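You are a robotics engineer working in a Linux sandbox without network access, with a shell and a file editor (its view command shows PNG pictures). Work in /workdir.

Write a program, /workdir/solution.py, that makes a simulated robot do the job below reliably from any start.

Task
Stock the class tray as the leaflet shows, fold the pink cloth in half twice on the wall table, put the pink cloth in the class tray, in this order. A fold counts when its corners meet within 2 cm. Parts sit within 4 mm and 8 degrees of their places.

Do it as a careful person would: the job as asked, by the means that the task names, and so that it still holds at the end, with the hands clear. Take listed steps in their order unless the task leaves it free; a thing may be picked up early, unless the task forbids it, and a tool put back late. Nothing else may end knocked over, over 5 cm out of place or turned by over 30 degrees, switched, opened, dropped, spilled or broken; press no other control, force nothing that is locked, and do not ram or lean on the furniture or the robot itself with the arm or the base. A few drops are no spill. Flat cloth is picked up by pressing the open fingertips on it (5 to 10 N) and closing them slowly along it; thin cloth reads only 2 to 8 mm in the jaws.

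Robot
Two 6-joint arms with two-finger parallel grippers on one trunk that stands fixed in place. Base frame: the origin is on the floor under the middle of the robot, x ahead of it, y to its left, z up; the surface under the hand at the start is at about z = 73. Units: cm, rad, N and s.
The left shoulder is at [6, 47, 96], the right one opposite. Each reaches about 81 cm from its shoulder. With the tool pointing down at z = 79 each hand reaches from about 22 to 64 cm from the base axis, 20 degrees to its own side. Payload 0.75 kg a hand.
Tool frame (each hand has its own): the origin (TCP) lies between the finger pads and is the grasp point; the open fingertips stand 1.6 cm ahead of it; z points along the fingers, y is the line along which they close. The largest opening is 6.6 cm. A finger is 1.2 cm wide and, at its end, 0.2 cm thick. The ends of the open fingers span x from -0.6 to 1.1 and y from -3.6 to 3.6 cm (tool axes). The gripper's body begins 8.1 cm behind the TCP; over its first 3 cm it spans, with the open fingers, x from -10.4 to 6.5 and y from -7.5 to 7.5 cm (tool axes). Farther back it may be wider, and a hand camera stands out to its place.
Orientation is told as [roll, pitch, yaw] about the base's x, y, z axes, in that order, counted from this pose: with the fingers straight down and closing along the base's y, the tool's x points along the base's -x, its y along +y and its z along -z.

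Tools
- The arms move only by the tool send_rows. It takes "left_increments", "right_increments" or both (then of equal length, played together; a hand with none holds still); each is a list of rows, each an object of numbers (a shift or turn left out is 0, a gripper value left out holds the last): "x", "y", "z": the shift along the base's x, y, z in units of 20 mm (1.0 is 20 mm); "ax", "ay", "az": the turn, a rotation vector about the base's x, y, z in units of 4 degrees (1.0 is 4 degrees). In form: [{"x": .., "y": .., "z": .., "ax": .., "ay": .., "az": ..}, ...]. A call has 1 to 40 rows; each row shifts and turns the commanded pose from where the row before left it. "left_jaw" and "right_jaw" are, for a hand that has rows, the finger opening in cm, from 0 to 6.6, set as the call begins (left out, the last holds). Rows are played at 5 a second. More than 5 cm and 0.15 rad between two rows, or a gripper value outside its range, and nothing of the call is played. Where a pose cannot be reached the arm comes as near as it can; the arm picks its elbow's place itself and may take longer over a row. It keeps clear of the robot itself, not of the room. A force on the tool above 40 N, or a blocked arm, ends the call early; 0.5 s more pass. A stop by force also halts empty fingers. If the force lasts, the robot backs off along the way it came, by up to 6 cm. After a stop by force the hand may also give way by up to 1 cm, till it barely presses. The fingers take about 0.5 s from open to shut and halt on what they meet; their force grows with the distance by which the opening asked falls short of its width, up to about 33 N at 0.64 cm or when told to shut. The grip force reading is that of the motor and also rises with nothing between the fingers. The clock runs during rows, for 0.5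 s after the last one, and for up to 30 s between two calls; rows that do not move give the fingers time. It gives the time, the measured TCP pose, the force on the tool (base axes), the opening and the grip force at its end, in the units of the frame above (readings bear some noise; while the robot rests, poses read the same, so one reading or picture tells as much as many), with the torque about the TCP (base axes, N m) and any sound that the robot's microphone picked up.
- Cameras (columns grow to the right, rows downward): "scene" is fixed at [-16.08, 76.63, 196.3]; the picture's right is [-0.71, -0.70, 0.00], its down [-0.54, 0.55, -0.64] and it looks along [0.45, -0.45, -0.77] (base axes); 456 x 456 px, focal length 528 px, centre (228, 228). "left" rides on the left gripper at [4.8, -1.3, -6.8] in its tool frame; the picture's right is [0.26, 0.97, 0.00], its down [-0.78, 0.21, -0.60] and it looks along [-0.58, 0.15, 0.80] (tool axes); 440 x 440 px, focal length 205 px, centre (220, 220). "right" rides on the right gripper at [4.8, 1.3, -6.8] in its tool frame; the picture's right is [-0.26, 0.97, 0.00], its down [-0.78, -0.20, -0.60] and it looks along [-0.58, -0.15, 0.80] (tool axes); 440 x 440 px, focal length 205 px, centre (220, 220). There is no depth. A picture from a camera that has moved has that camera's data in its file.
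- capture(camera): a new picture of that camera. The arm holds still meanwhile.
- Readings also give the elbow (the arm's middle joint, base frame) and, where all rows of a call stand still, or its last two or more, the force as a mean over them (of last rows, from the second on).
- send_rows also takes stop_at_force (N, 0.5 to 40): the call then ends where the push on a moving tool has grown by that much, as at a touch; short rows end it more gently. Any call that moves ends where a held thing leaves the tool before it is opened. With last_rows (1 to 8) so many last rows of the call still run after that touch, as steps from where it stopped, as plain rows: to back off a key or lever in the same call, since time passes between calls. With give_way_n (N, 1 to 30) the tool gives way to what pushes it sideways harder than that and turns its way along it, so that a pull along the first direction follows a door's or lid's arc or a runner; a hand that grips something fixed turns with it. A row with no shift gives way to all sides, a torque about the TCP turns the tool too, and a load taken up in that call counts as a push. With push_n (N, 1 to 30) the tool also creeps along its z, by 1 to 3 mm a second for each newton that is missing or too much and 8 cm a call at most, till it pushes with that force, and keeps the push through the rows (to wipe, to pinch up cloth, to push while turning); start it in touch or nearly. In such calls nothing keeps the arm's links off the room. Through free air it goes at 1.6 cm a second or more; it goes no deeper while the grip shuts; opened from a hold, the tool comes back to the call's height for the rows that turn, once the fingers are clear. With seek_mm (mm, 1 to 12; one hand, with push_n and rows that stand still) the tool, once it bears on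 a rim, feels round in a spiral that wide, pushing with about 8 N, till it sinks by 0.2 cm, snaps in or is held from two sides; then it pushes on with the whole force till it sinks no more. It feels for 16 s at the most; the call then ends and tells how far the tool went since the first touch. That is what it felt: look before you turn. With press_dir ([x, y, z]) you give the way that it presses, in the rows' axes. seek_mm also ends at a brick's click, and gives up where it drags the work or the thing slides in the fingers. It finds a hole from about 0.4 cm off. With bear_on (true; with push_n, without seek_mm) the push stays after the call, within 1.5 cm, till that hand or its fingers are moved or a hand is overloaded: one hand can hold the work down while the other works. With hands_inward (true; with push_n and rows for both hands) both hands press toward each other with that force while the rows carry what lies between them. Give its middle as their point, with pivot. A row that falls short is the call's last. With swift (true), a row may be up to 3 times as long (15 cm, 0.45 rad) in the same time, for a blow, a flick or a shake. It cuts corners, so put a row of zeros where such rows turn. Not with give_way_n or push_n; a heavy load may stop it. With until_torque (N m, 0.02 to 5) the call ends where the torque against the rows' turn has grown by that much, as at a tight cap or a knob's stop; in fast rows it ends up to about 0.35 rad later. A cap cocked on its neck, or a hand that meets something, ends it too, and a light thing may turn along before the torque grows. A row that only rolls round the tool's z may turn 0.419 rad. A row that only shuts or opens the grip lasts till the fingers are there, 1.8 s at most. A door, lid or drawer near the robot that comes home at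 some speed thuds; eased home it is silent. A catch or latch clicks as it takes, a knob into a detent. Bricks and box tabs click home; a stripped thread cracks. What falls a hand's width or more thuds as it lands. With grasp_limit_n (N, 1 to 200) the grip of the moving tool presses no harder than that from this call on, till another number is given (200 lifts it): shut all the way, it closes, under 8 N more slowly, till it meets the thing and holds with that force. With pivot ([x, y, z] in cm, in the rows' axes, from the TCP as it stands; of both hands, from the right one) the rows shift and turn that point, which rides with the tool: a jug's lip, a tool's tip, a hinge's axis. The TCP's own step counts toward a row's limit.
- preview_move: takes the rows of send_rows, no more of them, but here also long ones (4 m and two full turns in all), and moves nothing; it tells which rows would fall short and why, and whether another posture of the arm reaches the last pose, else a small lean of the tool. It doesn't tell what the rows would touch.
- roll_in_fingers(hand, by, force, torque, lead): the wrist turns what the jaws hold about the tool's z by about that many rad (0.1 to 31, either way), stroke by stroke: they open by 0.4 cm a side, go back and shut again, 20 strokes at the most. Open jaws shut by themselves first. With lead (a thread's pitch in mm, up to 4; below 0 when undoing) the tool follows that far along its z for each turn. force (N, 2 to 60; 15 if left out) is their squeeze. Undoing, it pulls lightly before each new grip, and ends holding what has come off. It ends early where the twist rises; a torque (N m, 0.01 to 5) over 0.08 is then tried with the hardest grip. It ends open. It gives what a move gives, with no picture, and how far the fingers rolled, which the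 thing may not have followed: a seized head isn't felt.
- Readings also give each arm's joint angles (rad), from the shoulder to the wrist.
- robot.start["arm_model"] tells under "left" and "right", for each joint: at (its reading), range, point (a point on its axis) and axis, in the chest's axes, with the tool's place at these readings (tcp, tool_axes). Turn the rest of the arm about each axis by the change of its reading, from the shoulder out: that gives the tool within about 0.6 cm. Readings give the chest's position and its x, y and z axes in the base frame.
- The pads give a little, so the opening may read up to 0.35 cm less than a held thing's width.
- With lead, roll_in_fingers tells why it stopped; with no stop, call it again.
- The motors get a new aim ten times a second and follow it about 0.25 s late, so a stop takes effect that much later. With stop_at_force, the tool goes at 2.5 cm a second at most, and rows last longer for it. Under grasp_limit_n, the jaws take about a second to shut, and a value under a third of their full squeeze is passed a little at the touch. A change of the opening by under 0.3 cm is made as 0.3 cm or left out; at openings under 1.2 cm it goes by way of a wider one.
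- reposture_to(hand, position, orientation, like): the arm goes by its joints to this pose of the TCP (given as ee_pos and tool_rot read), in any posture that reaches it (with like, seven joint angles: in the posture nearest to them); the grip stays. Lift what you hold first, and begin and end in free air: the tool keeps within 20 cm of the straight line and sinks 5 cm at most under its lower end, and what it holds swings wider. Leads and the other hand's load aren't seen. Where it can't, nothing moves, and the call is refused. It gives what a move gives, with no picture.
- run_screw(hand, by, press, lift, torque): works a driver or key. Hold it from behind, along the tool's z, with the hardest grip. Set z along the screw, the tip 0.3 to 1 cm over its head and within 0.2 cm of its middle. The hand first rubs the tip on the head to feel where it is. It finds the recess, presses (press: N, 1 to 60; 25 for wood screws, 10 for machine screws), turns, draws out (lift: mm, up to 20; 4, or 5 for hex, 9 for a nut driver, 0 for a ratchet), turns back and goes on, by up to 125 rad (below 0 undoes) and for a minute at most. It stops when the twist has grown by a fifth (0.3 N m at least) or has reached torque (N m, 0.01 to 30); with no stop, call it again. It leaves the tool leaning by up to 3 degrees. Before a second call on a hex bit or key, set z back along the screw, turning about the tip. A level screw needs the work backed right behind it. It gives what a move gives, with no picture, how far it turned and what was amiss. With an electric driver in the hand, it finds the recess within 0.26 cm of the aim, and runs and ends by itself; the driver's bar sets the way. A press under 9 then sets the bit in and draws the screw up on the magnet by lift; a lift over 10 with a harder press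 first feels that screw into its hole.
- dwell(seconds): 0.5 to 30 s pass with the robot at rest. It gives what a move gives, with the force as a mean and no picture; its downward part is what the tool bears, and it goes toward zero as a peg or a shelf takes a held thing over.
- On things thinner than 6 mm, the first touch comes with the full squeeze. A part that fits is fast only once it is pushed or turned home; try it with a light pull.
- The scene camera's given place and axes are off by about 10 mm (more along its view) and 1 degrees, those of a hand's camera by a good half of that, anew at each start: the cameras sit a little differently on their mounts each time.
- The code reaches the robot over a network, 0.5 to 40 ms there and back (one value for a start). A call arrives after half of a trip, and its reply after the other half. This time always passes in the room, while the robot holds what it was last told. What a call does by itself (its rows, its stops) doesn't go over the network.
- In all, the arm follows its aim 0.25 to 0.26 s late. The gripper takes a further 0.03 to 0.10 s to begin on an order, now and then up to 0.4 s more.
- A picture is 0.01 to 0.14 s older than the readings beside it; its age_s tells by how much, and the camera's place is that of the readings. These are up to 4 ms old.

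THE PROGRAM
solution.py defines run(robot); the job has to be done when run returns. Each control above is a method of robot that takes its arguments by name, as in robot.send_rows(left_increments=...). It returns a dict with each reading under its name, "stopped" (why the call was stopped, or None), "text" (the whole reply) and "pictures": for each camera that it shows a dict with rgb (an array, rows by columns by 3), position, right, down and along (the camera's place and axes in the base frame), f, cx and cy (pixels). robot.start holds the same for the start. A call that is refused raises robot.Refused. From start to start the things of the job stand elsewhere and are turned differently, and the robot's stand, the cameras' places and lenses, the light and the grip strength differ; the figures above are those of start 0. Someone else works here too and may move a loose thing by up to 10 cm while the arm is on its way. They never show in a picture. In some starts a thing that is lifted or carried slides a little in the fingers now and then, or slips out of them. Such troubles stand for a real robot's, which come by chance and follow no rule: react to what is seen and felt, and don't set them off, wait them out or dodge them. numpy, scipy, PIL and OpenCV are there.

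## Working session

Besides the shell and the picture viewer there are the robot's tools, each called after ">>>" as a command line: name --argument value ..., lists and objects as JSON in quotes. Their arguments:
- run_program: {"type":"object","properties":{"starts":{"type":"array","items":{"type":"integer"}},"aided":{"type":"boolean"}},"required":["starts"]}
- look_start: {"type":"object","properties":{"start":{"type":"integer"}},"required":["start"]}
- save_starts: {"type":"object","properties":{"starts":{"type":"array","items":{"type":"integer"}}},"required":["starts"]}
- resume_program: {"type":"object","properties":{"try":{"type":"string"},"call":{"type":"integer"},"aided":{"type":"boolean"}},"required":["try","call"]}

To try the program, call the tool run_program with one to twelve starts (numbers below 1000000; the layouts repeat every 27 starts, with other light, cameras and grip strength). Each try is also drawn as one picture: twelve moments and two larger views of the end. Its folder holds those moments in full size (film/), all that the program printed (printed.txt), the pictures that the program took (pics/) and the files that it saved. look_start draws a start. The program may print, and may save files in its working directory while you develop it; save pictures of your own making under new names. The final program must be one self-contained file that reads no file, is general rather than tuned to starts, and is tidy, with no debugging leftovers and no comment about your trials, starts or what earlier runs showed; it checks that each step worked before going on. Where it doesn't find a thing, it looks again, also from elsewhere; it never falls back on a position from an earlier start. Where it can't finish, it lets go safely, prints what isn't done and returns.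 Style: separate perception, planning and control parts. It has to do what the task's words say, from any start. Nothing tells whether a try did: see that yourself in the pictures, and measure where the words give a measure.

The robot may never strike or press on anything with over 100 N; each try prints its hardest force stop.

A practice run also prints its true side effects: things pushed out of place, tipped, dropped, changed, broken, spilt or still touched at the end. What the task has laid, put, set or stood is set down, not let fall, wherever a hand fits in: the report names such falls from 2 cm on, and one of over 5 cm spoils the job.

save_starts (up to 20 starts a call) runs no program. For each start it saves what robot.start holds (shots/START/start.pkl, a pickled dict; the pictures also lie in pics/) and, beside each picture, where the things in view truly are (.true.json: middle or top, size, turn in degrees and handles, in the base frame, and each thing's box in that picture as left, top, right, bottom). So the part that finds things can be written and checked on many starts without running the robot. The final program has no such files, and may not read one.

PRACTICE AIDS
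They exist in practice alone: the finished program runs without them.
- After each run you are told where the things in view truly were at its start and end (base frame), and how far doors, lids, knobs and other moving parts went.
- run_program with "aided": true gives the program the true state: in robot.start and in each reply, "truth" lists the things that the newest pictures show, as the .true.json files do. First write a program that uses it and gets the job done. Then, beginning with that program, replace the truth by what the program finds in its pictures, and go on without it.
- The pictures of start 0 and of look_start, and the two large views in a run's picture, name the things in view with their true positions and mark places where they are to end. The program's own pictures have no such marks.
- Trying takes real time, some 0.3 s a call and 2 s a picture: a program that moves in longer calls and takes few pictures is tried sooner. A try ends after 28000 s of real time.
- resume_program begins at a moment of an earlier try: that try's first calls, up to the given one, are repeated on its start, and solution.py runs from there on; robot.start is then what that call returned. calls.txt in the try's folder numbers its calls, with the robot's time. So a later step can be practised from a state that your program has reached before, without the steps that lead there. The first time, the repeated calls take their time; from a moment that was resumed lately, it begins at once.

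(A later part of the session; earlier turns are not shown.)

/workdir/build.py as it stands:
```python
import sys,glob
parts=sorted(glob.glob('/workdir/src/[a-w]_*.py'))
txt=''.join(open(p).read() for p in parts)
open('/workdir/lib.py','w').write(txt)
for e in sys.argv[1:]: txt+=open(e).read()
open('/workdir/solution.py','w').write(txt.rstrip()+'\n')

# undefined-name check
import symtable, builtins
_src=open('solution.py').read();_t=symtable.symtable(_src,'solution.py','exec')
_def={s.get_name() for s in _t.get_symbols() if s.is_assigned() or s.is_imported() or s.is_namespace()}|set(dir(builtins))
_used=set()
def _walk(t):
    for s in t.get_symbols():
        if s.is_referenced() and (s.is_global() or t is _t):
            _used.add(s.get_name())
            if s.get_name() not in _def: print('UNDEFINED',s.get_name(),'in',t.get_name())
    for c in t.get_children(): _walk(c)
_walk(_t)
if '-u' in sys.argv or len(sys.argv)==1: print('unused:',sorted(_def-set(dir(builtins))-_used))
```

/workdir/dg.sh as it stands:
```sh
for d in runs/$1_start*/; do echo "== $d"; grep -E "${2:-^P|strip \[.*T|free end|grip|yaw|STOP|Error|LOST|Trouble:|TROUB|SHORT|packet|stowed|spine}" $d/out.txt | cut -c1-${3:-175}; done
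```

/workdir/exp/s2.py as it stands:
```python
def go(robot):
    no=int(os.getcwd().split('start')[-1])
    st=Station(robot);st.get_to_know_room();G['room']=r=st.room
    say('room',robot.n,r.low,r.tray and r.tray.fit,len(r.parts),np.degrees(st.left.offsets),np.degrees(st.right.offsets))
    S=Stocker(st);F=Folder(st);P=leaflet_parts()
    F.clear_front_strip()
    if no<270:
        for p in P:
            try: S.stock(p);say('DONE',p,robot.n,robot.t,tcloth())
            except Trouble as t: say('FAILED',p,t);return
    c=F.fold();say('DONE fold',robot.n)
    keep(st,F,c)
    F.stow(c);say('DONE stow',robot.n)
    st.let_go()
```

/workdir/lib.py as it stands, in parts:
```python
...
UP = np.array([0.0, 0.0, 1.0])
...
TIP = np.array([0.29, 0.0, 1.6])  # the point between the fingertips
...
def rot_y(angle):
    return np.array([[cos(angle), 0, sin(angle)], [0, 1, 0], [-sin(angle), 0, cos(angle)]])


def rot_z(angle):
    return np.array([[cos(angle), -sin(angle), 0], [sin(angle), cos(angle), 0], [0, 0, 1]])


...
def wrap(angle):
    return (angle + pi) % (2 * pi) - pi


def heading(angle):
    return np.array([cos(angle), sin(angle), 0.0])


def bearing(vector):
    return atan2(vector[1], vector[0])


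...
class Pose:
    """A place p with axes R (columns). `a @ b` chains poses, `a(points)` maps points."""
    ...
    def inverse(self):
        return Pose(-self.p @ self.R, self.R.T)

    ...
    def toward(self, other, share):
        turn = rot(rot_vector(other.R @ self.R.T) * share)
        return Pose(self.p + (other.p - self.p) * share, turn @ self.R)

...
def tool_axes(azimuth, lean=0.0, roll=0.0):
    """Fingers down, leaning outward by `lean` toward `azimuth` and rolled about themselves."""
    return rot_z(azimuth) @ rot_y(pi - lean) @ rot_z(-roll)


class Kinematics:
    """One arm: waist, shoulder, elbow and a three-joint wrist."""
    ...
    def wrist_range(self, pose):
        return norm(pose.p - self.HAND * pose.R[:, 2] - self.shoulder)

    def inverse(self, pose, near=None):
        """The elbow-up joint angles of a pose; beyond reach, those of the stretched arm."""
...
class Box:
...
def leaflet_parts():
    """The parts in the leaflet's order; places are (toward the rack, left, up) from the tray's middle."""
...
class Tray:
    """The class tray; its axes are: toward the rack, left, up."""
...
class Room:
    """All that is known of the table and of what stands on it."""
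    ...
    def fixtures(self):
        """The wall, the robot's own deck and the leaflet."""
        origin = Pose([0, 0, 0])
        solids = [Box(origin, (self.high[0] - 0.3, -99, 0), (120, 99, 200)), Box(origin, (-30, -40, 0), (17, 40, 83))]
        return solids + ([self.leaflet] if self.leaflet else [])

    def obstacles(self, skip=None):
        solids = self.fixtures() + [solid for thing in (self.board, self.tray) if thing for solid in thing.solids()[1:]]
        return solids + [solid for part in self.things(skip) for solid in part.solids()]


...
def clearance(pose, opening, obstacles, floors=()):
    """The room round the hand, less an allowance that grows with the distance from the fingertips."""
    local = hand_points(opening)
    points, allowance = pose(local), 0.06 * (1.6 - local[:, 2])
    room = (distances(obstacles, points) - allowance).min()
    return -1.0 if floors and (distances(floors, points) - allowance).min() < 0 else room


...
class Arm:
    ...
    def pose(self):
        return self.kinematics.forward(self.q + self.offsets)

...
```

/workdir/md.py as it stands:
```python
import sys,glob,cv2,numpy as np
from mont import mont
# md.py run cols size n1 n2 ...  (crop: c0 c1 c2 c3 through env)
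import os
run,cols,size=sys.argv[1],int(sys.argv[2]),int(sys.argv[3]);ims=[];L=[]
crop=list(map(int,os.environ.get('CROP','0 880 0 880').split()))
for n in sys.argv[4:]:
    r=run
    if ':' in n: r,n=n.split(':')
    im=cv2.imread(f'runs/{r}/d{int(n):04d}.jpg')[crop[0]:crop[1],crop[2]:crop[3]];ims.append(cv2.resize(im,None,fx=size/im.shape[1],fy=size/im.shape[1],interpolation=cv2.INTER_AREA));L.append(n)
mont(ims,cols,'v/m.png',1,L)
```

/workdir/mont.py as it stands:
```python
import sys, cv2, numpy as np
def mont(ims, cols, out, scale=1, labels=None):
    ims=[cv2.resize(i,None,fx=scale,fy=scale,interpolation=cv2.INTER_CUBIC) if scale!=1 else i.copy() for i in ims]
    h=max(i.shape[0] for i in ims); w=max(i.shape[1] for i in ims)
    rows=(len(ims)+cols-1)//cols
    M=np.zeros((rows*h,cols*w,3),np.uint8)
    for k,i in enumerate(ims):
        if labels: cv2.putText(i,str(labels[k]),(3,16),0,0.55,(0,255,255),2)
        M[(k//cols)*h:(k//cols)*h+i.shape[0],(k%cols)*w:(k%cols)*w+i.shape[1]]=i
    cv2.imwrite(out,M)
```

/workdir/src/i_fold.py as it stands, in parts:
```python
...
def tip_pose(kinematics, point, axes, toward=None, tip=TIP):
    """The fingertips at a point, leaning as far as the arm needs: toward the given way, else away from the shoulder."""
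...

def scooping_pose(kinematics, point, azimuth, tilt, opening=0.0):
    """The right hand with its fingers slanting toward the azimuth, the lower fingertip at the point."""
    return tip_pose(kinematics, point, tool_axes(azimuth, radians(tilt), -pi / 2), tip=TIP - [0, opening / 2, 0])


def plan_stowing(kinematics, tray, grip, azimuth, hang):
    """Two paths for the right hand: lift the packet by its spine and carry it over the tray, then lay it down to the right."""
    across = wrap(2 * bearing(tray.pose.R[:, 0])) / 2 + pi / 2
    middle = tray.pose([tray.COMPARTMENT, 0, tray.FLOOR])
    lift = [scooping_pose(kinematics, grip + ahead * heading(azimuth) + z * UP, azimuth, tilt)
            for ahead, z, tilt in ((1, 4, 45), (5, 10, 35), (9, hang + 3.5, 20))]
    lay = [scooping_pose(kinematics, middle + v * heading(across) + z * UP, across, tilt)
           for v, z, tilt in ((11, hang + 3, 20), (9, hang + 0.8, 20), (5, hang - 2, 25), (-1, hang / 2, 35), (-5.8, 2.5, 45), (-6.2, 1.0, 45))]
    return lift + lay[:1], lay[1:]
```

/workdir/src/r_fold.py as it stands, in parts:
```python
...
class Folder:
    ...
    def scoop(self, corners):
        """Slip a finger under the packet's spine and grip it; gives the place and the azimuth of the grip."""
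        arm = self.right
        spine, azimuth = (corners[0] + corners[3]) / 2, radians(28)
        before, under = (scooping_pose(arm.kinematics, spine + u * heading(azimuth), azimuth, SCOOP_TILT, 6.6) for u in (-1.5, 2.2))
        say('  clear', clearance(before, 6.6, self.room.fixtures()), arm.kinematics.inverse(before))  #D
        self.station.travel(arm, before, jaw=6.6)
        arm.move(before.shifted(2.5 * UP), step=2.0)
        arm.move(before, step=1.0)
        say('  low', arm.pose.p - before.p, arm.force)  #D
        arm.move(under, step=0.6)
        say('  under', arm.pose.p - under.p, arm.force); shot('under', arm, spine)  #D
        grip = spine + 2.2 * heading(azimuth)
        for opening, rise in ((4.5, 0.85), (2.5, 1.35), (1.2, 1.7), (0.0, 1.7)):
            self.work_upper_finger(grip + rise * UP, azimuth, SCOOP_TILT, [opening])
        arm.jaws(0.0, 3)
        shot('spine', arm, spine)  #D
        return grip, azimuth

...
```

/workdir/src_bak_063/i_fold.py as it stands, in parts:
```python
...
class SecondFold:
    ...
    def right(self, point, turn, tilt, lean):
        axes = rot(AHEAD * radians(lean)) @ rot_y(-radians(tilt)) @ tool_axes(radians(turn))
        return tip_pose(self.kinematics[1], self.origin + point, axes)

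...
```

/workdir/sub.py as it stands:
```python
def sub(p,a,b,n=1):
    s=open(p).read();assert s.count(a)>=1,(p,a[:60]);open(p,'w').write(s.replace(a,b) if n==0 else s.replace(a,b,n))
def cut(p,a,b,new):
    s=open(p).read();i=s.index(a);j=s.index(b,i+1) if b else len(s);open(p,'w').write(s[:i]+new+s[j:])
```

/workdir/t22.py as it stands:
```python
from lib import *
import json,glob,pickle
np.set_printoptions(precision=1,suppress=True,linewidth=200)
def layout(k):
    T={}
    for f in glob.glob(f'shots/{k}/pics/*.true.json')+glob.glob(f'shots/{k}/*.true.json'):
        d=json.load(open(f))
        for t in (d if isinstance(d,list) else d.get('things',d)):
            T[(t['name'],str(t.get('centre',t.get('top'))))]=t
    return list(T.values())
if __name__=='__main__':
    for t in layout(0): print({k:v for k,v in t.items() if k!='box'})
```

```bash
cd /workdir && sed -i 's/tool_axes(azimuth, radians(tilt), -pi \/ 2), tip=TIP - \[0, opening \/ 2, 0\])/tool_axes(azimuth, radians(tilt), pi \/ 2), tip=TIP + [0, opening \/ 2, 0])/' src/i_fold.py && sed -i 's/radians(28)/radians(12)/' src/r_fold.py && python build.py exp/dbg.py exp/s2.py && cat > t38.py <<'E'
from t22 import *
K=Kinematics('right')
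for k in range(27):
    T=layout(k);t=[t for t in T if 'class tray' in t['name'] and 'centre' in t][0];xf=32.25 if k in(0,1,2,4,5,9,10,14,15,16,17,18,20,23,24,26) else 27.25
    tray=Tray(Pose([*t['centre'][:2],73.3],rot_z(radians(t['yaw']+90))))
    room=Room(np.array([xf,-45,73]),np.array([xf+47.5,55,73]),None,Box(Pose([xf+34.75,5,73],rot_y(radians(15))),(-0.4,-22,0),(12,22,32)));room.tray=tray
    room.stocked=leaflet_parts()
    b=scooping_pose(K,np.array([34.5,9.5,73.1]),radians(12),52,6.6)
    a,c=plan_stowing(K,tray,np.array([38,10,73.]),radians(12),15);P=[b]+a+c;q=np.array([K.inverse(p) for p in P])
    print(k,tray.pose([-5.75,0,0])[:2].round(0),round(t['yaw']+90),round(clearance(b,6.6,room.fixtures()),1),'q5',q[:,5].round(1),'cl',np.round([clearance(p,0.0,room.obstacles()) for p in P[4:]],1))
E
OMP_NUM_THREADS=1 python t38.py
```

```text
0 [ 48. -29.] -3 1.0 q5 [ 0.2 -0.1 -0.3 -0.5 -2.7 -2.8 -3.1  2.7  2.3  2.3] cl [7.5 7.5 7.5 7.5 2.3 0.8]
1 [ 53. -31.] 2 1.0 q5 [ 0.2 -0.1 -0.3 -0.5 -2.9 -2.9 -3.1  2.8  2.5  2.4] cl [7.5 7.5 7.5 7.5 2.3 0.8]
2 [ 51. -25.] 3 1.0 q5 [ 0.2 -0.1 -0.3 -0.5 -2.8 -2.8 -3.   2.8  2.5  2.5] cl [7.5 7.5 7.5 7.5 2.3 0.8]
3 [ 46. -32.] 0 1.0 q5 [ 0.2 -0.1 -0.3 -0.5 -2.8 -2.9  3.1  2.7  2.3  2.3] cl [7.5 7.5 7.5 7.5 2.3 0.8]
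4 [ 49. -30.] 1 1.0 q5 [ 0.2 -0.1 -0.3 -0.5 -2.8 -2.9 -3.1  2.7  2.4  2.4] cl [7.5 7.5 7.5 7.5 2.3 0.8]
5 [ 52. -26.] 3 1.0 q5 [ 0.2 -0.1 -0.3 -0.5 -2.8 -2.8 -3.   2.8  2.5  2.5] cl [7.5 7.5 7.5 7.5 2.3 0.8]
6 [ 60. -34.] 186 1.0 q5 [ 0.2 -0.1 -0.3 -0.5 -3.  -3.   3.1  2.8  2.6  2.6] cl [6.6 7.5 7.4 6.6 2.3 0.8]
7 [ 49. -27.] -1 1.0 q5 [ 0.2 -0.1 -0.3 -0.5 -2.7 -2.8 -3.   2.8  2.4  2.4] cl [7.5 7.5 7.5 7.5 2.3 0.8]
8 [ 46. -34.] 2 1.0 q5 [ 0.2 -0.1 -0.3 -0.5 -2.9 -3.   3.   2.6  2.3  2.2] cl [7.5 7.5 7.5 7.5 2.3 0.8]
9 [ 50. -29.] 1 1.0 q5 [ 0.2 -0.1 -0.3 -0.5 -2.8 -2.9 -3.1  2.7  2.4  2.4] cl [7.5 7.5 7.5 7.5 2.3 0.8]
10 [ 51. -39.] 0 1.0 q5 [ 0.2 -0.1 -0.3 -0.5 -3.  -3.1  3.   2.6  2.4  2.4] cl [7.5 7.5 7.5 7.5 2.3 0.8]
11 [ 44. -26.] -1 1.0 q5 [ 0.2 -0.1 -0.3 -0.5 -2.7 -2.8 -3.   2.7  2.3  2.2] cl [7.5 7.5 7.5 7.5 2.3 0.8]
12 [ 42. -36.] 4 1.0 q5 [ 0.2 -0.1 -0.3 -0.5 -3.  -3.1  2.9  2.5  2.2  2.2] cl [7.5 7.5 7.5 7.5 2.3 0.8]
13 [ 44. -35.] -3 1.0 q5 [ 0.2 -0.1 -0.3 -0.5 -2.9 -2.9  3.1  2.6  2.2  2.2] cl [7.5 7.5 7.5 7.5 2.3 0.8]
14 [ 48. -29.] 0 1.0 q5 [ 0.2 -0.1 -0.3 -0.5 -2.8 -2.9 -3.1  2.7  2.4  2.3] cl [7.5 7.5 7.5 7.5 2.3 0.8]
15 [ 49. -29.] 1 1.0 q5 [ 0.2 -0.1 -0.3 -0.5 -2.8 -2.9 -3.1  2.7  2.4  2.4] cl [7.5 7.5 7.5 7.5 2.3 0.8]
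16 [ 49. -31.] 6 1.0 q5 [ 0.2 -0.1 -0.3 -0.5 -2.9 -3.   3.1  2.7  2.4  2.4] cl [7.5 7.5 7.5 7.5 2.3 0.8]
17 [ 49. -29.] 3 1.0 q5 [ 0.2 -0.1 -0.3 -0.5 -2.8 -2.9 -3.1  2.7  2.4  2.4] cl [7.5 7.5 7.5 7.5 2.3 0.8]
18 [ 47. -30.] -1 1.0 q5 [ 0.2 -0.1 -0.3 -0.5 -2.8 -2.8 -3.1  2.7  2.3  2.3] cl [7.5 7.5 7.5 7.5 2.3 0.8]
19 [ 48. -27.] 1 1.0 q5 [ 0.2 -0.1 -0.3 -0.5 -2.8 -2.8 -3.1  2.8  2.4  2.3] cl [7.5 7.5 7.5 7.5 2.3 0.8]
20 [ 47. -34.] -3 1.0 q5 [ 0.2 -0.1 -0.3 -0.5 -2.9 -2.9  3.1  2.7  2.3  2.3] cl [7.5 7.5 7.5 7.5 2.3 0.8]
21 [ 41. -35.] -3 1.0 q5 [ 0.2 -0.1 -0.3 -0.5 -2.8 -2.9  3.1  2.5  2.1  2.1] cl [7.5 7.5 7.5 7.5 2.3 0.8]
22 [ 49. -24.] -5 1.0 q5 [ 0.2 -0.1 -0.3 -0.5 -2.6 -2.6 -2.9  2.9  2.4  2.4] cl [7.5 7.5 7.5 7.5 2.3 0.8]
23 [ 50. -21.] -1 1.0 q5 [ 0.2 -0.1 -0.3 -0.5 -2.6 -2.7 -2.9  2.9  2.5  2.5] cl [7.5 7.5 7.5 7.5 2.3 0.8]
24 [ 54. -28.] -5 1.0 q5 [ 0.2 -0.1 -0.3 -0.5 -2.7 -2.8 -3.   2.9  2.5  2.5] cl [7.5 7.5 7.5 7.5 2.3 0.8]
25 [ 61. -41.] 172 1.0 q5 [ 0.2 -0.1 -0.3 -0.5 -2.8 -2.9 -3.1  2.9  2.6  2.6] cl [5.3 5.6 6.3 7.2 2.3 0.8]
26 [ 54. -29.] -5 1.0 q5 [ 0.2 -0.1 -0.3 -0.5 -2.7 -2.8 -3.   2.9  2.5  2.5] cl [7.5 7.5 7.5 7.5 2.3 0.8]
```

```bash
cd /workdir && cat > e1.py <<'E'
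from sub import *
p='src/i_fold.py'
cut(p,"def scooping_pose",None,'''def scooping_pose(kinematics, point, azimuth, tilt, opening=0.0):
    """The right hand with its fingers slanting toward the azimuth, the lower fingertip at the point; the wrist stays near its middle."""
    side = 1 if azimuth < pi / 4 else -1
    return tip_pose(kinematics, point, tool_axes(azimuth, radians(tilt), side * pi / 2), tip=TIP + [0, side * opening / 2, 0])


def plan_stowing(kinematics, tray, grip, azimuth, hang):
    """Two paths for the right hand: lift the packet by its spine and carry it over the tray, then lay it down to the right."""
    across = wrap(2 * bearing(tray.pose.R[:, 0])) / 2 + pi / 2
    middle = tray.pose([tray.COMPARTMENT, 0, tray.FLOOR])
    lift = [scooping_pose(kinematics, grip + ahead * heading(azimuth) + z * UP, azimuth, tilt)
            for ahead, z, tilt in ((1, 4, 45), (3, 10, 35), (5, hang + 4, 20))]
    lay = [scooping_pose(kinematics, middle + v * heading(across) + z * UP, across, tilt)
           for v, z, tilt in ((11, hang + 3.5, 15), (9, hang + 0.8, 20), (5, hang - 2, 25), (-1, hang / 2, 35), (-5.8, 2.5, 45), (-6.2, 1.0, 45))]
    return lift + lay[:1], lay[1:]


''')
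E
python e1.py && python build.py exp/dbg.py exp/s2.py && cat >> t38.py <<'E'
    if k in(6,12,23,25):
        q=np.array([K.inverse(a[2].toward(a[3],s)) for s in np.linspace(0,1,9)]);print(q[:,3:].T.round(1),[round(K.wrist_range(a[2].toward(a[3],s))) for s in np.linspace(0,1,9)])
E
OMP_NUM_THREADS=1 python t38.py | grep -A3 -E "^(6|12|23|25) " | grep -vE "^(7|8|9|13|14|24|26) "
```

```text
6 [ 60. -34.] 186 1.0 q5 [ 0.2 -0.1 -0.4 -0.5  0.2  0.1 -0.  -0.3 -0.5 -0.5] cl [3.8 3.3 2.8 1.9 1.3 0.8]
[[-0.4 -0.3 -0.2 -0.1 -0.1  0.   0.1  0.2  0.3]
 [ 1.   1.   1.   1.1  1.1  1.2  1.3  1.4  1.5]
 [-0.5 -0.4 -0.3 -0.2 -0.1 -0.1  0.   0.1  0.2]] [59, 58, 57, 56, 56, 56, 57, 57, 59]
--
12 [ 42. -36.] 4 1.0 q5 [ 0.2 -0.1 -0.4 -0.5  0.2  0.1 -0.2 -0.6 -0.9 -1. ] cl [7.5 7.5 7.5 7.2 2.3 0.8]
[[-0.4 -0.3 -0.3 -0.2 -0.1 -0.   0.1  0.2  0.3]
 [ 1.   1.   1.   1.   1.   1.   1.   1.1  1.1]
 [-0.5 -0.3 -0.2 -0.1  0.   0.1  0.2  0.2  0.2]] [59, 57, 54, 52, 50, 48, 46, 45, 43]
--
23 [ 50. -21.] -1 1.0 q5 [ 0.2 -0.1 -0.4 -0.5  0.6  0.5  0.3 -0.2 -0.6 -0.7] cl [7.5 7.5 7.5 7.2 2.3 0.8]
[[-0.4 -0.3 -0.3 -0.2 -0.1 -0.   0.   0.1  0.2]
 [ 1.   1.1  1.1  1.2  1.2  1.3  1.3  1.4  1.4]
 [-0.5 -0.4 -0.2 -0.1  0.1  0.2  0.4  0.5  0.6]] [59, 59, 58, 58, 58, 58, 58, 57, 57]
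--
25 [ 61. -41.] 172 1.0 q5 [ 0.2 -0.1 -0.4 -0.5  0.3  0.2  0.1 -0.2 -0.5 -0.5] cl [1.2 1.2 1.9 3.  2.3 0.8]
[[-0.4 -0.3 -0.2 -0.2 -0.1  0.   0.1  0.2  0.2]
 [ 1.   1.   1.   1.   1.   1.1  1.2  1.3  1.5]
 [-0.5 -0.4 -0.2 -0.1 -0.1  0.   0.1  0.2  0.3]] [59, 57, 56, 55, 55, 55, 56, 57, 59]
```

>>> run_program --starts '[272,277,281,292,293,320]' --aided true

```text
start 272: the program ran to its end; ended at 309 s after 204 calls; force stops 0; side effects: none; picture: runs/068_start272/film.png
truly, at the start (base frame, cm): class tray middle [57.0, -24.6, 76.4], turned -87.0 degrees; ribbon spool middle [52.1, 56.9, 73.9], turned 166.0 degrees; ribbon spool middle [74.0, 44.2, 73.9], turned -91.0 degrees; ribbon spool middle [38.1, 32.3, 73.9], turned -172.0 degrees; ribbon spool middle [50.8, 49.8, 74.5], turned 129.0 degrees; ribbon spool middle [72.7, 52.5, 73.9], turned -101.0 degrees; stamen tube middle [74.0, 36.9, 76.4], turned 88.0 degrees; stamen tube middle [34.1, 54.3, 76.4], turned -94.0 degrees; stamen tube middle [52.4, 30.9, 76.4], turned -92.0 degrees; stamen tube middle [66.8, 39.8, 77.0], turned 174.0 degrees; tint pot middle [63.2, 31.4, 75.1], turned 22.0 degrees; tint pot middle [40.2, 46.0, 75.7], turned -87.0 degrees; pink cloth middle [48.8, 8.4, 73.1], its own corners [[35.8, 25.7, 73.1], [33.9, -7.5, 73.1], [61.6, -8.4, 73.1], [63.6, 23.6, 73.1]], 100% lying open; wall table top [56.0, 10.0, 73.0], turned -90.0 degrees; class tray top [51.2, -24.9, 73.5], turned -87.0 degrees; parts board middle [52.2, 44.5, 74.1], turned -90.0 degrees
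truly, at the end (base frame, cm): class tray middle [57.0, -24.6, 76.4], turned -87.0 degrees; ribbon spool middle [52.1, 56.9, 73.9], turned 166.0 degrees; ribbon spool middle [74.0, 44.2, 73.9], turned -91.0 degrees; ribbon spool middle [38.1, 32.3, 73.9], turned -172.0 degrees; ribbon spool middle [50.8, 49.8, 74.5], turned 129.0 degrees; ribbon spool middle [72.7, 52.5, 73.9], turned -101.0 degrees; stamen tube middle [74.0, 36.9, 76.4], turned 88.0 degrees; stamen tube middle [34.1, 54.3, 76.4], turned -94.0 degrees; stamen tube middle [52.4, 30.9, 76.4], turned -92.0 degrees; stamen tube middle [66.8, 39.8, 77.0], turned 174.0 degrees; tint pot middle [63.2, 31.4, 75.1], turned 22.0 degrees; tint pot middle [40.2, 46.0, 75.7], turned -87.0 degrees; pink cloth middle [49.9, -25.2, 74.2], its own corners [[53.7, -15.4, 73.6], [52.0, -15.7, 73.6], [53.2, -16.7, 73.6], [53.7, -15.8, 73.7]], 24% lying open; wall table top [56.0, 10.0, 73.0], turned -90.0 degrees; class tray top [51.2, -24.9, 73.5], turned -87.0 degrees; parts board middle [52.2, 44.5, 74.1], turned -90.0 degrees

start 277: the program ran to its end; ended at 284 s after 189 calls; force stops 0; side effects: none; picture: runs/068_start277/film.png
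truly, at the start (base frame, cm): class tray middle [54.5, -26.6, 76.4], turned -91.0 degrees; ribbon spool middle [42.5, 40.8, 74.5], turned -165.0 degrees; ribbon spool middle [68.8, 44.6, 73.9], turned -164.0 degrees; ribbon spool middle [32.8, 49.5, 74.5], turned 48.0 degrees; ribbon spool middle [31.1, 57.0, 73.9], turned -33.0 degrees; ribbon spool middle [52.8, 47.0, 74.5], turned -5.0 degrees; stamen tube middle [53.0, 30.0, 76.4], turned -48.0 degrees; stamen tube middle [38.2, 56.5, 76.4], turned -63.0 degrees; stamen tube middle [51.9, 41.3, 77.0], turned -133.0 degrees; stamen tube middle [69.1, 54.2, 76.4], turned -60.0 degrees; tint pot middle [43.8, 56.1, 75.1], turned -10.0 degrees; tint pot middle [46.5, 31.4, 74.3], turned 5.0 degrees; pink cloth middle [42.4, 10.4, 73.1], its own corners [[28.1, 26.6, 73.1], [28.8, -6.6, 73.1], [56.5, -5.4, 73.1], [56.0, 26.7, 73.1]], 98% lying open; wall table top [51.0, 10.0, 73.0], turned -90.0 degrees; class tray top [48.8, -26.5, 73.5], turned -91.0 degrees; parts board middle [47.2, 44.5, 74.1], turned -90.0 degrees
truly, at the end (base frame, cm): class tray middle [54.5, -26.6, 76.4], turned -91.0 degrees; ribbon spool middle [42.5, 40.8, 74.5], turned -165.0 degrees; ribbon spool middle [68.8, 44.6, 73.9], turned -164.0 degrees; ribbon spool middle [32.8, 49.5, 74.5], turned 48.0 degrees; ribbon spool middle [31.1, 57.0, 73.9], turned -33.0 degrees; ribbon spool middle [52.8, 47.0, 74.5], turned -5.0 degrees; stamen tube middle [53.0, 30.0, 76.4], turned -48.0 degrees; stamen tube middle [38.2, 56.5, 76.4], turned -63.0 degrees; stamen tube middle [51.9, 41.3, 77.0], turned -133.0 degrees; stamen tube middle [69.1, 54.2, 76.4], turned -60.0 degrees; tint pot middle [43.8, 56.1, 75.1], turned -10.0 degrees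; tint pot middle [46.6, 31.5, 74.3], turned 2.0 degrees; pink cloth middle [48.4, -26.7, 74.0], its own corners [[54.8, -18.1, 73.7], [54.5, -18.1, 73.6], [54.0, -19.3, 73.6], [54.6, -18.6, 73.8]], 26% lying open; wall table top [51.0, 10.0, 73.0], turned -90.0 degrees; class tray top [48.8, -26.5, 73.5], turned -91.0 degrees; parts board middle [47.2, 44.5, 74.1], turned -90.0 degrees

start 281: the program ran to its end; ended at 251 s after 169 calls; force stops 0; side effects: none; picture: runs/068_start281/film.png
truly, at the start (base frame, cm): class tray middle [49.5, -26.5, 76.4], turned -91.0 degrees; ribbon spool middle [32.8, 58.9, 73.9], turned -67.0 degrees; ribbon spool middle [41.3, 57.9, 73.9], turned 71.0 degrees; ribbon spool middle [29.8, 48.5, 74.2], turned 97.0 degrees; ribbon spool middle [67.4, 44.4, 73.9], turned 115.0 degrees; ribbon spool middle [36.9, 45.5, 74.5], turned -173.0 degrees; stamen tube middle [56.1, 43.2, 77.0], turned -44.0 degrees; stamen tube middle [46.2, 46.2, 77.0], turned 144.0 degrees; stamen tube middle [61.6, 50.9, 77.0], turned -179.0 degrees; stamen tube middle [47.2, 30.2, 76.4], turned 177.0 degrees; tint pot middle [32.6, 31.5, 74.3], turned -171.0 degrees; tint pot middle [56.9, 56.0, 75.1], turned -115.0 degrees; pink cloth middle [44.3, 8.7, 73.1], its own corners [[29.0, 24.0, 73.1], [31.8, -9.1, 73.1], [59.3, -6.2, 73.1], [56.8, 25.8, 73.1]], 99% lying open; wall table top [51.0, 10.0, 73.0], turned -90.0 degrees; class tray top [43.7, -26.4, 73.5], turned -91.0 degrees; parts board middle [47.2, 44.5, 74.1], turned -90.0 degrees
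truly, at the end (base frame, cm): class tray middle [49.5, -26.5, 76.4], turned -91.0 degrees; ribbon spool middle [32.8, 58.9, 73.9], turned -67.0 degrees; ribbon spool middle [41.3, 57.9, 73.9], turned 71.0 degrees; ribbon spool middle [29.8, 48.5, 74.2], turned 97.0 degrees; ribbon spool middle [67.4, 44.4, 73.9], turned 115.0 degrees; ribbon spool middle [36.9, 45.5, 74.5], turned -173.0 degrees; stamen tube middle [56.1, 43.2, 77.0], turned -44.0 degrees; stamen tube middle [46.2, 46.2, 77.0], turned 144.0 degrees; stamen tube middle [61.6, 50.9, 77.0], turned -179.0 degrees; stamen tube middle [46.4, 32.7, 74.2], turned -178.0 degrees; tint pot middle [32.6, 31.5, 74.3], turned -171.0 degrees; tint pot middle [56.9, 56.0, 75.1], turned -115.0 degrees; pink cloth middle [43.1, -25.9, 73.9], its own corners [[49.0, -16.8, 73.8], [48.1, -17.4, 73.6], [48.1, -18.1, 73.6], [48.8, -16.8, 73.9]], 26% lying open; wall table top [51.0, 10.0, 73.0], turned -90.0 degrees; class tray top [43.7, -26.4, 73.5], turned -91.0 degrees; parts board middle [47.2, 44.5, 74.1], turned -90.0 degrees

start 292: the program ran to its end; ended at 347 s after 233 calls; force stops 1, the hardest at 40 N; side effects: none; picture: runs/068_start292/film.png
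truly, at the start (base frame, cm): class tray middle [54.3, -24.3, 76.4], turned -95.0 degrees; ribbon spool middle [35.4, 58.7, 73.9], turned -33.0 degrees; ribbon spool middle [53.8, 50.0, 74.5], turned 6.0 degrees; ribbon spool middle [53.1, 34.0, 74.3], turned 131.0 degrees; ribbon spool middle [56.6, 57.0, 73.9], turned -15.0 degrees; ribbon spool middle [70.0, 44.6, 73.9], turned 56.0 degrees; stamen tube middle [42.6, 41.8, 77.0], turned -9.0 degrees; stamen tube middle [40.9, 37.4, 77.0], turned -140.0 degrees; stamen tube middle [44.9, 57.4, 73.8], turned 178.0 degrees; stamen tube middle [28.8, 45.8, 76.4], turned 126.0 degrees; tint pot middle [70.8, 54.0, 75.1], turned -32.0 degrees; tint pot middle [43.4, 31.2, 75.1], turned -124.0 degrees; pink cloth middle [45.2, 8.9, 73.1], its own corners [[31.4, 25.5, 73.1], [31.2, -7.7, 73.1], [58.9, -7.3, 73.1], [59.2, 24.8, 73.1]], 100% lying open; wall table top [51.1, 10.0, 73.0], turned -90.0 degrees; class tray top [48.5, -23.8, 73.5], turned -95.0 degrees; parts board middle [47.2, 44.5, 74.1], turned -90.0 degrees
truly, at the end (base frame, cm): class tray middle [54.7, -24.3, 76.4], turned -95.0 degrees; ribbon spool middle [35.4, 58.7, 73.9], turned -33.0 degrees; ribbon spool middle [53.8, 50.0, 74.5], turned 6.0 degrees; ribbon spool middle [52.7, 31.0, 73.9], turned 131.0 degrees; ribbon spool middle [56.6, 57.0, 73.9], turned -15.0 degrees; ribbon spool middle [70.0, 44.6, 73.9], turned 56.0 degrees; stamen tube middle [42.6, 41.8, 77.0], turned -9.0 degrees; stamen tube middle [40.9, 37.4, 77.0], turned -140.0 degrees; stamen tube middle [44.9, 57.4, 73.8], turned 178.0 degrees; stamen tube middle [28.8, 45.8, 76.4], turned 126.0 degrees; tint pot middle [70.8, 54.0, 75.1], turned -32.0 degrees; tint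 pot middle [43.4, 31.2, 75.1], turned -124.0 degrees; pink cloth middle [47.5, 9.9, 73.3], its own corners [[55.6, 15.2, 73.1], [55.9, 16.5, 73.1], [56.3, 16.0, 73.8], [54.5, 16.2, 73.1]], 25% lying open; wall table top [51.1, 10.0, 73.0], turned -90.0 degrees; class tray top [48.9, -23.8, 73.5], turned -95.0 degrees; parts board middle [47.2, 44.5, 74.1], turned -90.0 degrees

start 293: the program ran to its end; ended at 300 s after 206 calls; force stops 0; side effects: none; picture: runs/068_start293/film.png
truly, at the start (base frame, cm): class tray middle [55.7, -20.7, 76.4], turned -91.0 degrees; ribbon spool middle [69.5, 57.5, 74.3], turned 158.0 degrees; ribbon spool middle [49.0, 54.2, 74.5], turned 179.0 degrees; ribbon spool middle [42.8, 47.9, 74.5], turned 98.0 degrees; ribbon spool middle [74.3, 46.3, 73.9], turned -63.0 degrees; ribbon spool middle [35.3, 39.9, 74.2], turned -149.0 degrees; stamen tube middle [62.2, 34.5, 76.4], turned 38.0 degrees; stamen tube middle [55.9, 35.6, 76.4], turned -157.0 degrees; stamen tube middle [50.5, 36.3, 76.4], turned -178.0 degrees; stamen tube middle [57.7, 48.9, 77.0], turned 56.0 degrees; tint pot middle [38.9, 63.0, 75.1], turned -73.0 degrees; tint pot middle [43.8, 35.3, 75.1], turned -28.0 degrees; pink cloth middle [51.1, 11.5, 73.1], its own corners [[37.4, 28.2, 73.1], [36.9, -5.0, 73.1], [64.6, -4.8, 73.1], [65.2, 27.3, 73.1]], 100% lying open; wall table top [56.1, 15.0, 73.0], turned -90.0 degrees; class tray top [49.9, -20.6, 73.5], turned -91.0 degrees; parts board middle [52.9, 49.6, 74.1], turned -91.0 degrees
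truly, at the end (base frame, cm): class tray middle [55.7, -20.7, 76.4], turned -91.0 degrees; ribbon spool middle [69.5, 57.5, 74.3], turned 158.0 degrees; ribbon spool middle [49.0, 54.2, 74.5], turned 179.0 degrees; ribbon spool middle [42.8, 47.9, 74.5], turned 98.0 degrees; ribbon spool middle [74.3, 46.3, 73.9], turned -63.0 degrees; ribbon spool middle [35.3, 39.9, 74.2], turned -149.0 degrees; stamen tube middle [62.2, 34.5, 76.4], turned 38.0 degrees; stamen tube middle [55.9, 35.6, 76.4], turned -157.0 degrees; stamen tube middle [50.5, 36.3, 76.4], turned -178.0 degrees; stamen tube middle [57.7, 48.9, 77.0], turned 56.0 degrees; tint pot middle [38.9, 63.0, 75.1], turned -73.0 degrees; tint pot middle [43.8, 35.3, 75.1], turned -28.0 degrees; pink cloth middle [48.4, -20.7, 73.9], its own corners [[53.8, -11.4, 73.7], [53.2, -11.6, 73.6], [53.7, -13.0, 73.6], [53.6, -11.6, 73.8]], 26% lying open; class tray top [49.9, -20.6, 73.5], turned -91.0 degrees; parts board middle [52.9, 49.6, 74.1], turned -91.0 degrees

start 320: the program ran to its end; ended at 172 s after 139 calls; force stops 0; side effects: class cloth is still touched; picture: runs/068_start320/film.png
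truly, at the start (base frame, cm): class tray middle [55.7, -20.7, 76.4], turned -91.0 degrees; ribbon spool middle [69.5, 57.5, 74.3], turned 159.0 degrees; ribbon spool middle [49.0, 54.2, 74.5], turned 179.0 degrees; ribbon spool middle [42.8, 47.9, 74.5], turned 98.0 degrees; ribbon spool middle [74.3, 46.4, 73.9], turned -63.0 degrees; ribbon spool middle [35.3, 39.9, 74.2], turned -149.0 degrees; stamen tube middle [62.2, 34.5, 76.4], turned 38.0 degrees; stamen tube middle [55.9, 35.7, 76.4], turned -157.0 degrees; stamen tube middle [50.5, 36.3, 76.4], turned -178.0 degrees; stamen tube middle [57.6, 48.9, 77.0], turned 56.0 degrees; tint pot middle [38.9, 63.0, 75.1], turned -72.0 degrees; tint pot middle [43.8, 35.3, 75.1], turned -28.0 degrees; pink cloth middle [51.1, 11.5, 73.1], its own corners [[37.4, 28.2, 73.1], [36.9, -5.0, 73.1], [64.6, -4.8, 73.1], [65.2, 27.3, 73.1]], 100% lying open; class tray top [49.9, -20.5, 73.5], turned -91.0 degrees; parts board middle [52.9, 49.6, 74.1], turned -91.0 degrees; leaflet middle [72.6, 17.0, 87.7], turned -92.0 degrees
truly, at the end (base frame, cm): class tray middle [55.7, -20.7, 76.4], turned -91.0 degrees; ribbon spool middle [69.5, 57.5, 74.3], turned 159.0 degrees; ribbon spool middle [49.0, 54.2, 74.5], turned 179.0 degrees; ribbon spool middle [42.8, 47.9, 74.5], turned 98.0 degrees; ribbon spool middle [74.3, 46.4, 73.9], turned -63.0 degrees; ribbon spool middle [35.3, 39.9, 74.2], turned -149.0 degrees; stamen tube middle [62.2, 34.5, 76.4], turned 38.0 degrees; stamen tube middle [55.9, 35.7, 76.4], turned -157.0 degrees; stamen tube middle [50.5, 36.3, 76.4], turned -178.0 degrees; stamen tube middle [57.6, 48.9, 77.0], turned 56.0 degrees; tint pot middle [38.9, 63.0, 75.1], turned -72.0 degrees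; tint pot middle [43.8, 35.3, 75.1], turned -28.0 degrees; pink cloth middle [31.7, 12.1, 73.9], its own corners [[48.3, 20.0, 73.1], [17.2, 14.7, 67.6], [19.5, 3.1, 73.3], [45.9, 18.4, 73.2]], 38% lying open; wall table top [56.0, 15.0, 73.0], turned -90.0 degrees; class tray top [49.9, -20.5, 73.5], turned -91.0 degrees
```

```bash
cd /workdir && sh dg.sh 068 "^P [0-9]+ (f1|shut|done|spine|stow)|missing|  grip|STOP|TROUB|KEPT|Error|Trouble|stowed" 150 | sed 's/tip.*//'
```

```text
== runs/068_start272/
P 124 f1 0.6 16.6 -12.5 | -0.8 -17.1 -12.9 | -0.2 -17.2 -12.7 | 0.8 16.1 -12.5 spread 33.8 0.21 
P 126 f1 17.3 -0.2 -12.2 | -16.5 1.5 -11.7 | -16.7 -0.9 -12.2 | 16.5 -0.3 -12.6 spread 34.0 0.21 
P 128 f1 18.3 10.1 -1.1 | -15.5 12.0 -1.1 | -15.5 11.7 -1.5 | 17.7 10.1 -1.2 spread 33.9 0.21 
  missing 0.79
  missing 0.42
  missing -0.31
P 156 shut 31.0 -1.6 0.2 | -2.2 -0.7 3.1 | -2.0 -0.8 2.4 | 30.5 -1.6 0.1 spread 33.3 0.19 
  grip 1.65 [ 0.75 -8.74  0.  ]
P 170 done 0.0 2.6 0.2 | 0.0 1.2 0.3 | 0.3 0.7 0.6 | -0.5 2.5 0.1 spread 2.0 1.49 
KEPT 175
P 186 spine 15.6 7.5 0.1 | 15.8 6.1 0.2 | 16.0 5.6 0.5 | 15.1 7.4 -0.0 spread 2.1 0.38 
P 189 stow 2.1 11.3 1.8 | 0.4 11.2 2.0 | 0.2 8.6 2.2 | 1.9 11.3 2.3 spread 3.3 0.38 
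P 192 stow 2.1 8.9 0.3 | 0.4 8.7 0.3 | 1.6 7.7 0.3 | 2.1 8.6 0.4 spread 1.7 0.38 
stowed [-11.69  -9.78   1.28  -7.28  -2.28   9.67 -15.35   6.91]
== runs/068_start277/
P 120 f1 -0.8 17.2 -12.5 | 0.5 -16.3 -12.9 | 0.9 -17.1 -10.5 | -0.7 16.3 -12.4 spread 34.4 0.20 
P 122 f1 16.8 1.3 -11.5 | -16.7 0.3 -12.6 | -17.3 -2.1 -11.6 | 16.0 0.8 -11.6 spread 34.3 0.20 
P 124 f1 17.1 11.8 -1.2 | -16.7 12.3 -1.4 | -17.2 10.6 -1.8 | 16.2 11.4 -1.3 spread 34.3 0.20 
  missing -0.28
P 142 shut 31.2 -0.1 0.2 | -2.2 -0.5 2.8 | -2.8 -1.4 1.5 | 30.3 -0.4 0.1 spread 34.0 0.20 
  grip 1.52 [ 0.88 -9.12  0.  ]
P 156 done -0.9 0.8 0.1 | -1.7 0.9 0.2 | -0.4 -0.8 0.4 | -1.7 0.4 -0.0 spread 2.1 1.48 
KEPT 161
P 172 spine 14.8 9.6 -0.0 | 14.3 9.6 0.1 | 15.2 8.2 0.5 | 14.0 9.1 -0.0 spread 1.7 0.27 
P 175 stow 6.7 13.0 2.7 | 6.7 12.9 2.8 | 6.2 11.8 3.1 | 6.4 13.1 3.4 spread 1.4 0.27 
P 178 stow 6.6 9.1 0.4 | 6.3 9.0 0.3 | 5.8 7.8 0.3 | 6.4 8.6 0.5 spread 1.5 0.27 
stowed [-12.92  -8.86   1.38  -8.48   0.81   8.72 -13.47   8.02]
== runs/068_start281/
P 100 f1 0.7 16.4 -12.5 | -0.5 -17.3 -12.7 | 1.1 -17.3 -12.3 | 1.2 16.0 -12.5 spread 33.7 0.18 
P 102 f1 17.0 -0.5 -11.9 | -16.4 2.8 -10.9 | -16.5 -0.4 -11.3 | 16.3 -0.6 -12.3 spread 33.6 0.18 
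P 104 f1 17.6 10.8 -1.4 | -16.3 12.4 -2.0 | -16.2 11.8 -2.3 | 17.0 10.5 -1.5 spread 33.9 0.18 
  missing 0.13
P 122 shut 31.7 -1.1 0.2 | -1.6 -0.6 3.0 | -1.7 -1.1 2.4 | 31.2 -1.4 0.1 spread 33.5 0.20 
  grip 1.15 [ 1.25 -9.39  0.  ]
P 136 done 0.3 -0.3 0.1 | 0.2 0.0 0.1 | 0.7 -0.6 0.5 | -0.1 -0.6 -0.0 spread 0.9 1.50 
KEPT 141
P 152 spine 17.5 7.1 0.1 | 17.5 7.3 0.2 | 17.8 7.0 0.5 | 17.1 6.7 -0.0 spread 0.9 0.24 
P 155 stow 3.6 12.1 1.8 | 4.2 10.8 2.1 | 4.3 10.4 2.5 | 3.7 12.3 2.5 spread 2.0 0.24 
P 158 stow 5.4 9.3 0.4 | 4.5 8.7 0.2 | 4.5 7.9 0.2 | 5.2 9.2 0.5 spread 1.7 0.24 
stowed [-12.51  -8.75   1.42  -6.66  -0.02  10.02 -14.28   9.1 ]
== runs/068_start292/
P 101 f1 1.3 17.1 -10.3 | 0.6 -16.7 -12.5 | 1.7 -17.0 -12.1 | 3.7 15.7 -12.2 spread 34.1 0.20 
P 103 f1 17.3 -3.2 -9.8 | -16.0 1.7 -10.8 | -16.5 0.1 -11.1 | 15.5 -5.3 -11.7 spread 34.0 0.20 
P 105 f1 18.5 8.7 -1.4 | -15.2 12.3 -1.3 | -15.6 11.7 -1.7 | 17.7 9.7 -1.4 spread 34.2 0.22 
  missing 0.38
  missing 0.37
  missing 0.10
P 133 shut 31.7 -2.1 0.1 | -1.8 -0.4 3.3 | -2.1 -0.6 2.4 | 30.8 -1.1 0.1 spread 33.9 0.17 
  grip 1.15 [ 1.25 -8.71  0.  ]
P 147 done 0.8 -1.1 -0.0 | 0.9 0.2 -0.0 | 1.4 -0.3 0.7 | -0.4 -0.1 -0.0 spread 1.9 1.48 
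KEPT 152
P 163 spine 18.0 4.6 -0.0 | 18.3 5.9 -0.0 | 18.7 5.4 0.7 | 16.9 5.6 -0.0 spread 1.9 0.00 
P 184 spine 16.6 4.5 -0.0 | 16.9 5.8 -0.0 | 17.3 5.3 0.7 | 15.5 5.5 -0.0 spread 1.9 0.00 
STOP 197 stopped in row 32 (right hand): the force on the tool passed its limit at 40 N (the readings are from after the stop); the commanded pose is 
P 204 spine 16.6 4.5 -0.0 | 16.9 5.8 -0.0 | 17.3 5.3 0.7 | 15.5 5.5 -0.0 spread 1.9 0.00 
P 217 stow 7.2 38.6 -0.1 | 7.5 39.9 -0.1 | 7.9 39.4 0.6 | 6.1 39.6 -0.1 spread 1.9 6.61 
P 220 stow 7.2 38.6 -0.1 | 7.5 39.9 -0.1 | 7.9 39.4 0.6 | 6.1 39.6 -0.1 spread 1.9 6.33 
    raise Trouble("the folded cloth is nowhere to be seen")
<run_path>.Trouble: the folded cloth is nowhere to be seen
== runs/068_start293/
P 122 f1 -0.4 16.7 -12.3 | 0.9 -16.0 -12.9 | 1.8 -16.0 -12.6 | 0.1 16.3 -12.3 spread 32.8 0.23 
P 124 f1 17.0 0.3 -11.4 | -16.1 -0.9 -12.6 | -16.6 -1.5 -12.8 | 16.2 -0.9 -11.7 spread 33.7 0.23 
P 126 f1 17.7 10.3 -1.5 | -16.0 12.6 -1.4 | -16.4 12.2 -1.8 | 17.0 10.3 -1.5 spread 34.2 0.23 
  missing 0.51
  missing 0.44
  missing 0.29
P 159 shut 30.9 -2.1 0.1 | -2.4 -0.3 3.0 | -2.4 -0.5 2.4 | 30.3 -2.0 0.1 spread 33.5 0.20 
  grip 1.16 [ 1.24 -9.    0.  ]
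P 173 done 0.3 1.3 0.1 | -0.4 0.5 0.4 | 0.6 -0.4 0.8 | -0.4 1.3 0.1 spread 2.1 1.48 
KEPT 178
P 189 spine 16.5 6.6 -0.0 | 16.4 5.8 0.2 | 16.4 5.4 0.5 | 15.9 6.6 -0.0 spread 1.4 0.26 
P 192 stow 3.9 13.0 3.0 | 3.0 12.3 3.0 | 3.7 11.9 3.5 | 3.8 13.1 3.5 spread 1.2 0.26 
P 195 stow 4.2 9.1 0.6 | 3.6 9.0 0.5 | 4.1 7.6 0.5 | 4.0 8.9 0.8 spread 1.5 0.26 
stowed [-12.84  -9.84   1.2   -7.6   -1.47   9.18 -15.97   7.75]
== runs/068_start320/
P 100 f1 0.6 18.4 -13.1 | -0.4 -15.2 -15.3 | 3.8 -17.3 -7.8 | 1.4 15.8 -10.9 spread 36.2 0.20 
P 102 f1 19.4 1.6 -12.7 | -12.6 5.7 -13.6 | -14.2 -5.7 -7.3 | 16.8 0.9 -11.0 spread 34.8 0.20 
P 104 f1 18.3 12.2 -4.1 | -12.1 9.7 -11.1 | -10.8 -4.8 -6.7 | 15.8 11.0 -4.0 spread 33.8 0.20 
  missing 2.06
  missing 0.44
  missing 0.43
P 139 shut 29.7 5.4 0.1 | -1.4 0.1 -5.4 | 0.9 -11.5 0.3 | 27.3 3.8 0.2 spread 33.4 0.00 
    raise Trouble("the left hand could not take the cloth's corners")
<run_path>.Trouble: the left hand could not take the cloth's corners
```

```bash
cd /workdir; sed -n '/KEPT/,/P 184/p' runs/068_start292/out.txt | cut -c1-170; echo; sed -n '1,/P 104/p' runs/068_start320/out.txt | cut -c1-200; python md.py 068_start292 4 400 152 157 163 068_start281:169 068_start320:100 068_start320:102 068_start320:104 068_start272:204 2>&1 | tail -1
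```

```text
KEPT 152
  clear 1.80 [ 1.29  1.16  0.89 -1.07  0.92  0.13]
  low [-0.03  0.2   0.13] [ -4.1 -19.    5.1]
  under [-0.1   0.18 -0.  ] [0.  4.8 2.3]
P 157 under 17.8 4.6 -0.0 | 18.1 5.9 -0.0 | 18.5 5.3 0.6 | 16.7 5.6 -0.0 spread 1.9 6.58 tip [3.77 0.62 2.81]
  LOST AIM right [  0.05  24.69 -22.3  -32.94  26.19  47.5 ] [ 1.29  1.16  1.07 -1.7   0.83  1.02]
P 163 spine 18.0 4.6 -0.0 | 18.3 5.9 -0.0 | 18.7 5.4 0.7 | 16.9 5.6 -0.0 spread 1.9 0.00 tip [2.32 1.11 3.32]
  170 packet [38.75  3.37 55.7   2.8  56.36 16.66 39.1  18.42] T 55.6 15.2 73.1 | 55.9 16.5 73.1 | 56.3 16.0 73.8 | 54.5 16.2 73.1 spread 1.9
  172 packet [38.86  3.4  55.66  2.84 56.43 16.68 39.15 18.06] T 55.6 15.2 73.1 | 55.9 16.5 73.1 | 56.3 16.0 73.8 | 54.5 16.2 73.1 spread 1.9
  clear 2.20 [ 1.27  1.16  0.88 -1.11  0.89  0.16]
  low [-0.1   0.03 -0.03] [ -4.7 -17.8   6.3]
  LOST AIM right [ -2.29  20.11 -18.21 -17.07  21.4   26.72] [ 1.29  1.17  1.17 -2.03  0.97  1.46]
  under [-1.32  2.38  3.7 ] [ -7.9 -10.3  25.1]
P 178 under 16.6 4.5 -0.0 | 16.9 5.8 -0.0 | 17.3 5.3 0.7 | 15.5 5.5 -0.0 spread 1.9 6.61 tip [1.08 0.43 5.32]
  LOST AIM right [ -1.92  21.3  -21.63 -16.31  20.03  24.63] [ 1.29  1.17  1.17 -2.03  0.97  1.47]
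  LOST AIM right [ -1.56  23.42 -26.24 -15.68  18.63  22.54] [ 1.29  1.17  1.17 -2.03  0.97  1.47]
  LOST AIM right [ -1.29  24.92 -29.66 -14.45  17.61  20.68] [ 1.28  1.17  1.17 -2.04  0.97  1.47]
  LOST AIM right [ -1.1   27.51 -34.59 -13.79  16.12  17.87] [ 1.28  1.17  1.17 -2.04  0.97  1.48]
P 184 spine 16.6 4.5 -0.0 | 16.9 5.8 -0.0 | 17.3 5.3 0.7 | 15.5 5.5 -0.0 spread 1.9 0.00 tip [1.16 0.35 5.3 ]

  cloth [35.11 -4.42 62.95 -4.06 64.48 24.69 36.61 26.71] 37.4 28.2 73.1 | 36.9 -5.0 73.1 | 64.6 -4.8 73.1 | 65.2 27.3 73.1 spread 42.9
room 56 [ 18.6 -62.   73. ] 0.97 6 [ 1.68  0.15 -0.1   1.68 -0.28 -0.17] [ 0.56 -0.02 -0.05  1.26  1.15  2.76]
strip [23.2 -2.  73. ] 9.00 37.4 28.2 73.1 | 36.9 -5.0 73.1 | 64.6 -4.8 73.1 | 65.2 27.3 73.1 spread 42.9
  cloth [35.16 -4.41 63.14 -4.04 64.22 24.75 36.51 26.74] 37.4 28.2 73.1 | 36.9 -5.0 73.1 | 64.6 -4.8 73.1 | 65.2 27.3 73.1 spread 42.9
  pressed [(array([ 0.2 , -0.2 , -0.11]), 10.4), (array([0.23, 0.43, 0.02]), 9.7)] (array([-17.21,   0.6 ,   0.  ]), array([-15.86,  -0.6 ,  -0.  ]))
  slid [(array([-16.91,   1.23,  -1.35]), -7.0), (array([-15.7 ,  -1.2 ,  -2.58]), -5.6)]
  cloth [30.44 -4.94 54.13 -4.36 53.64 26.25 30.25 26.75] 31.2 28.0 68.7 | 31.0 -5.5 68.9 | 55.3 -4.9 73.1 | 55.0 28.2 73.1 spread 41.6
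  tilt [-0.79, -0.86]
  tilt [-0.51, -0.5]
  tilt [-0.1, -0.33]
  tilt [-0.1, -0.03]
  grab [(array([ 0.66, -0.56, -0.12]), 0.2, 0), (array([0.6 , 0.87, 0.02]), 0.16, 0)]
P pinch 3.20 [-0.6 -1.  -0.7 -2.3]
  lifted [0.16, 0.16]
  led [(array([-0.29, -0.16,  0.06]), 0.2), (array([-0.57, -0.09, -0.55]), 0.16)]
P 100 f1 0.6 18.4 -13.1 | -0.4 -15.2 -15.3 | 3.8 -17.3 -7.8 | 1.4 15.8 -10.9 spread 36.2 0.20 tip [ 0.01 13.1   0.3 ]
  LOST AIM right [-0.11 -1.84  3.25  0.96 -3.05 -0.38] [ 1.38  0.99  0.62 -0.03  0.91  1.35]
  led [(array([-0.03, -0.04, -0.06]), 0.2), (array([-0.07,  0.18,  0.48]), 0.16)]
P 102 f1 19.4 1.6 -12.7 | -12.6 5.7 -13.6 | -14.2 -5.7 -7.3 | 16.8 0.9 -11.0 spread 34.8 0.20 tip [13.15 -0.1  -0.26]
  LOST AIM left [  2.06   6.88 -10.05   1.5    2.42  -0.96] [ 0.94  0.75  1.49 -0.8   0.71  1.53]
  LOST AIM right [ -2.7   -0.9   16.32  88.67  -6.4  -91.06] [1.27 0.67 1.63 0.42 0.33 0.85]
  led [(array([-0.09,  3.14,  2.56]), 0.2), (array([0.1 , 4.15, 3.22]), 0.16)]
P 104 f1 18.3 12.2 -4.1 | -12.1 9.7 -11.1 | -10.8 -4.8 -6.7 | 15.8 11.0 -4.0 spread 33.8 0.20 tip [13.03 -0.4  -0.26]
TypeError: 'NoneType' object is not subscriptable
```

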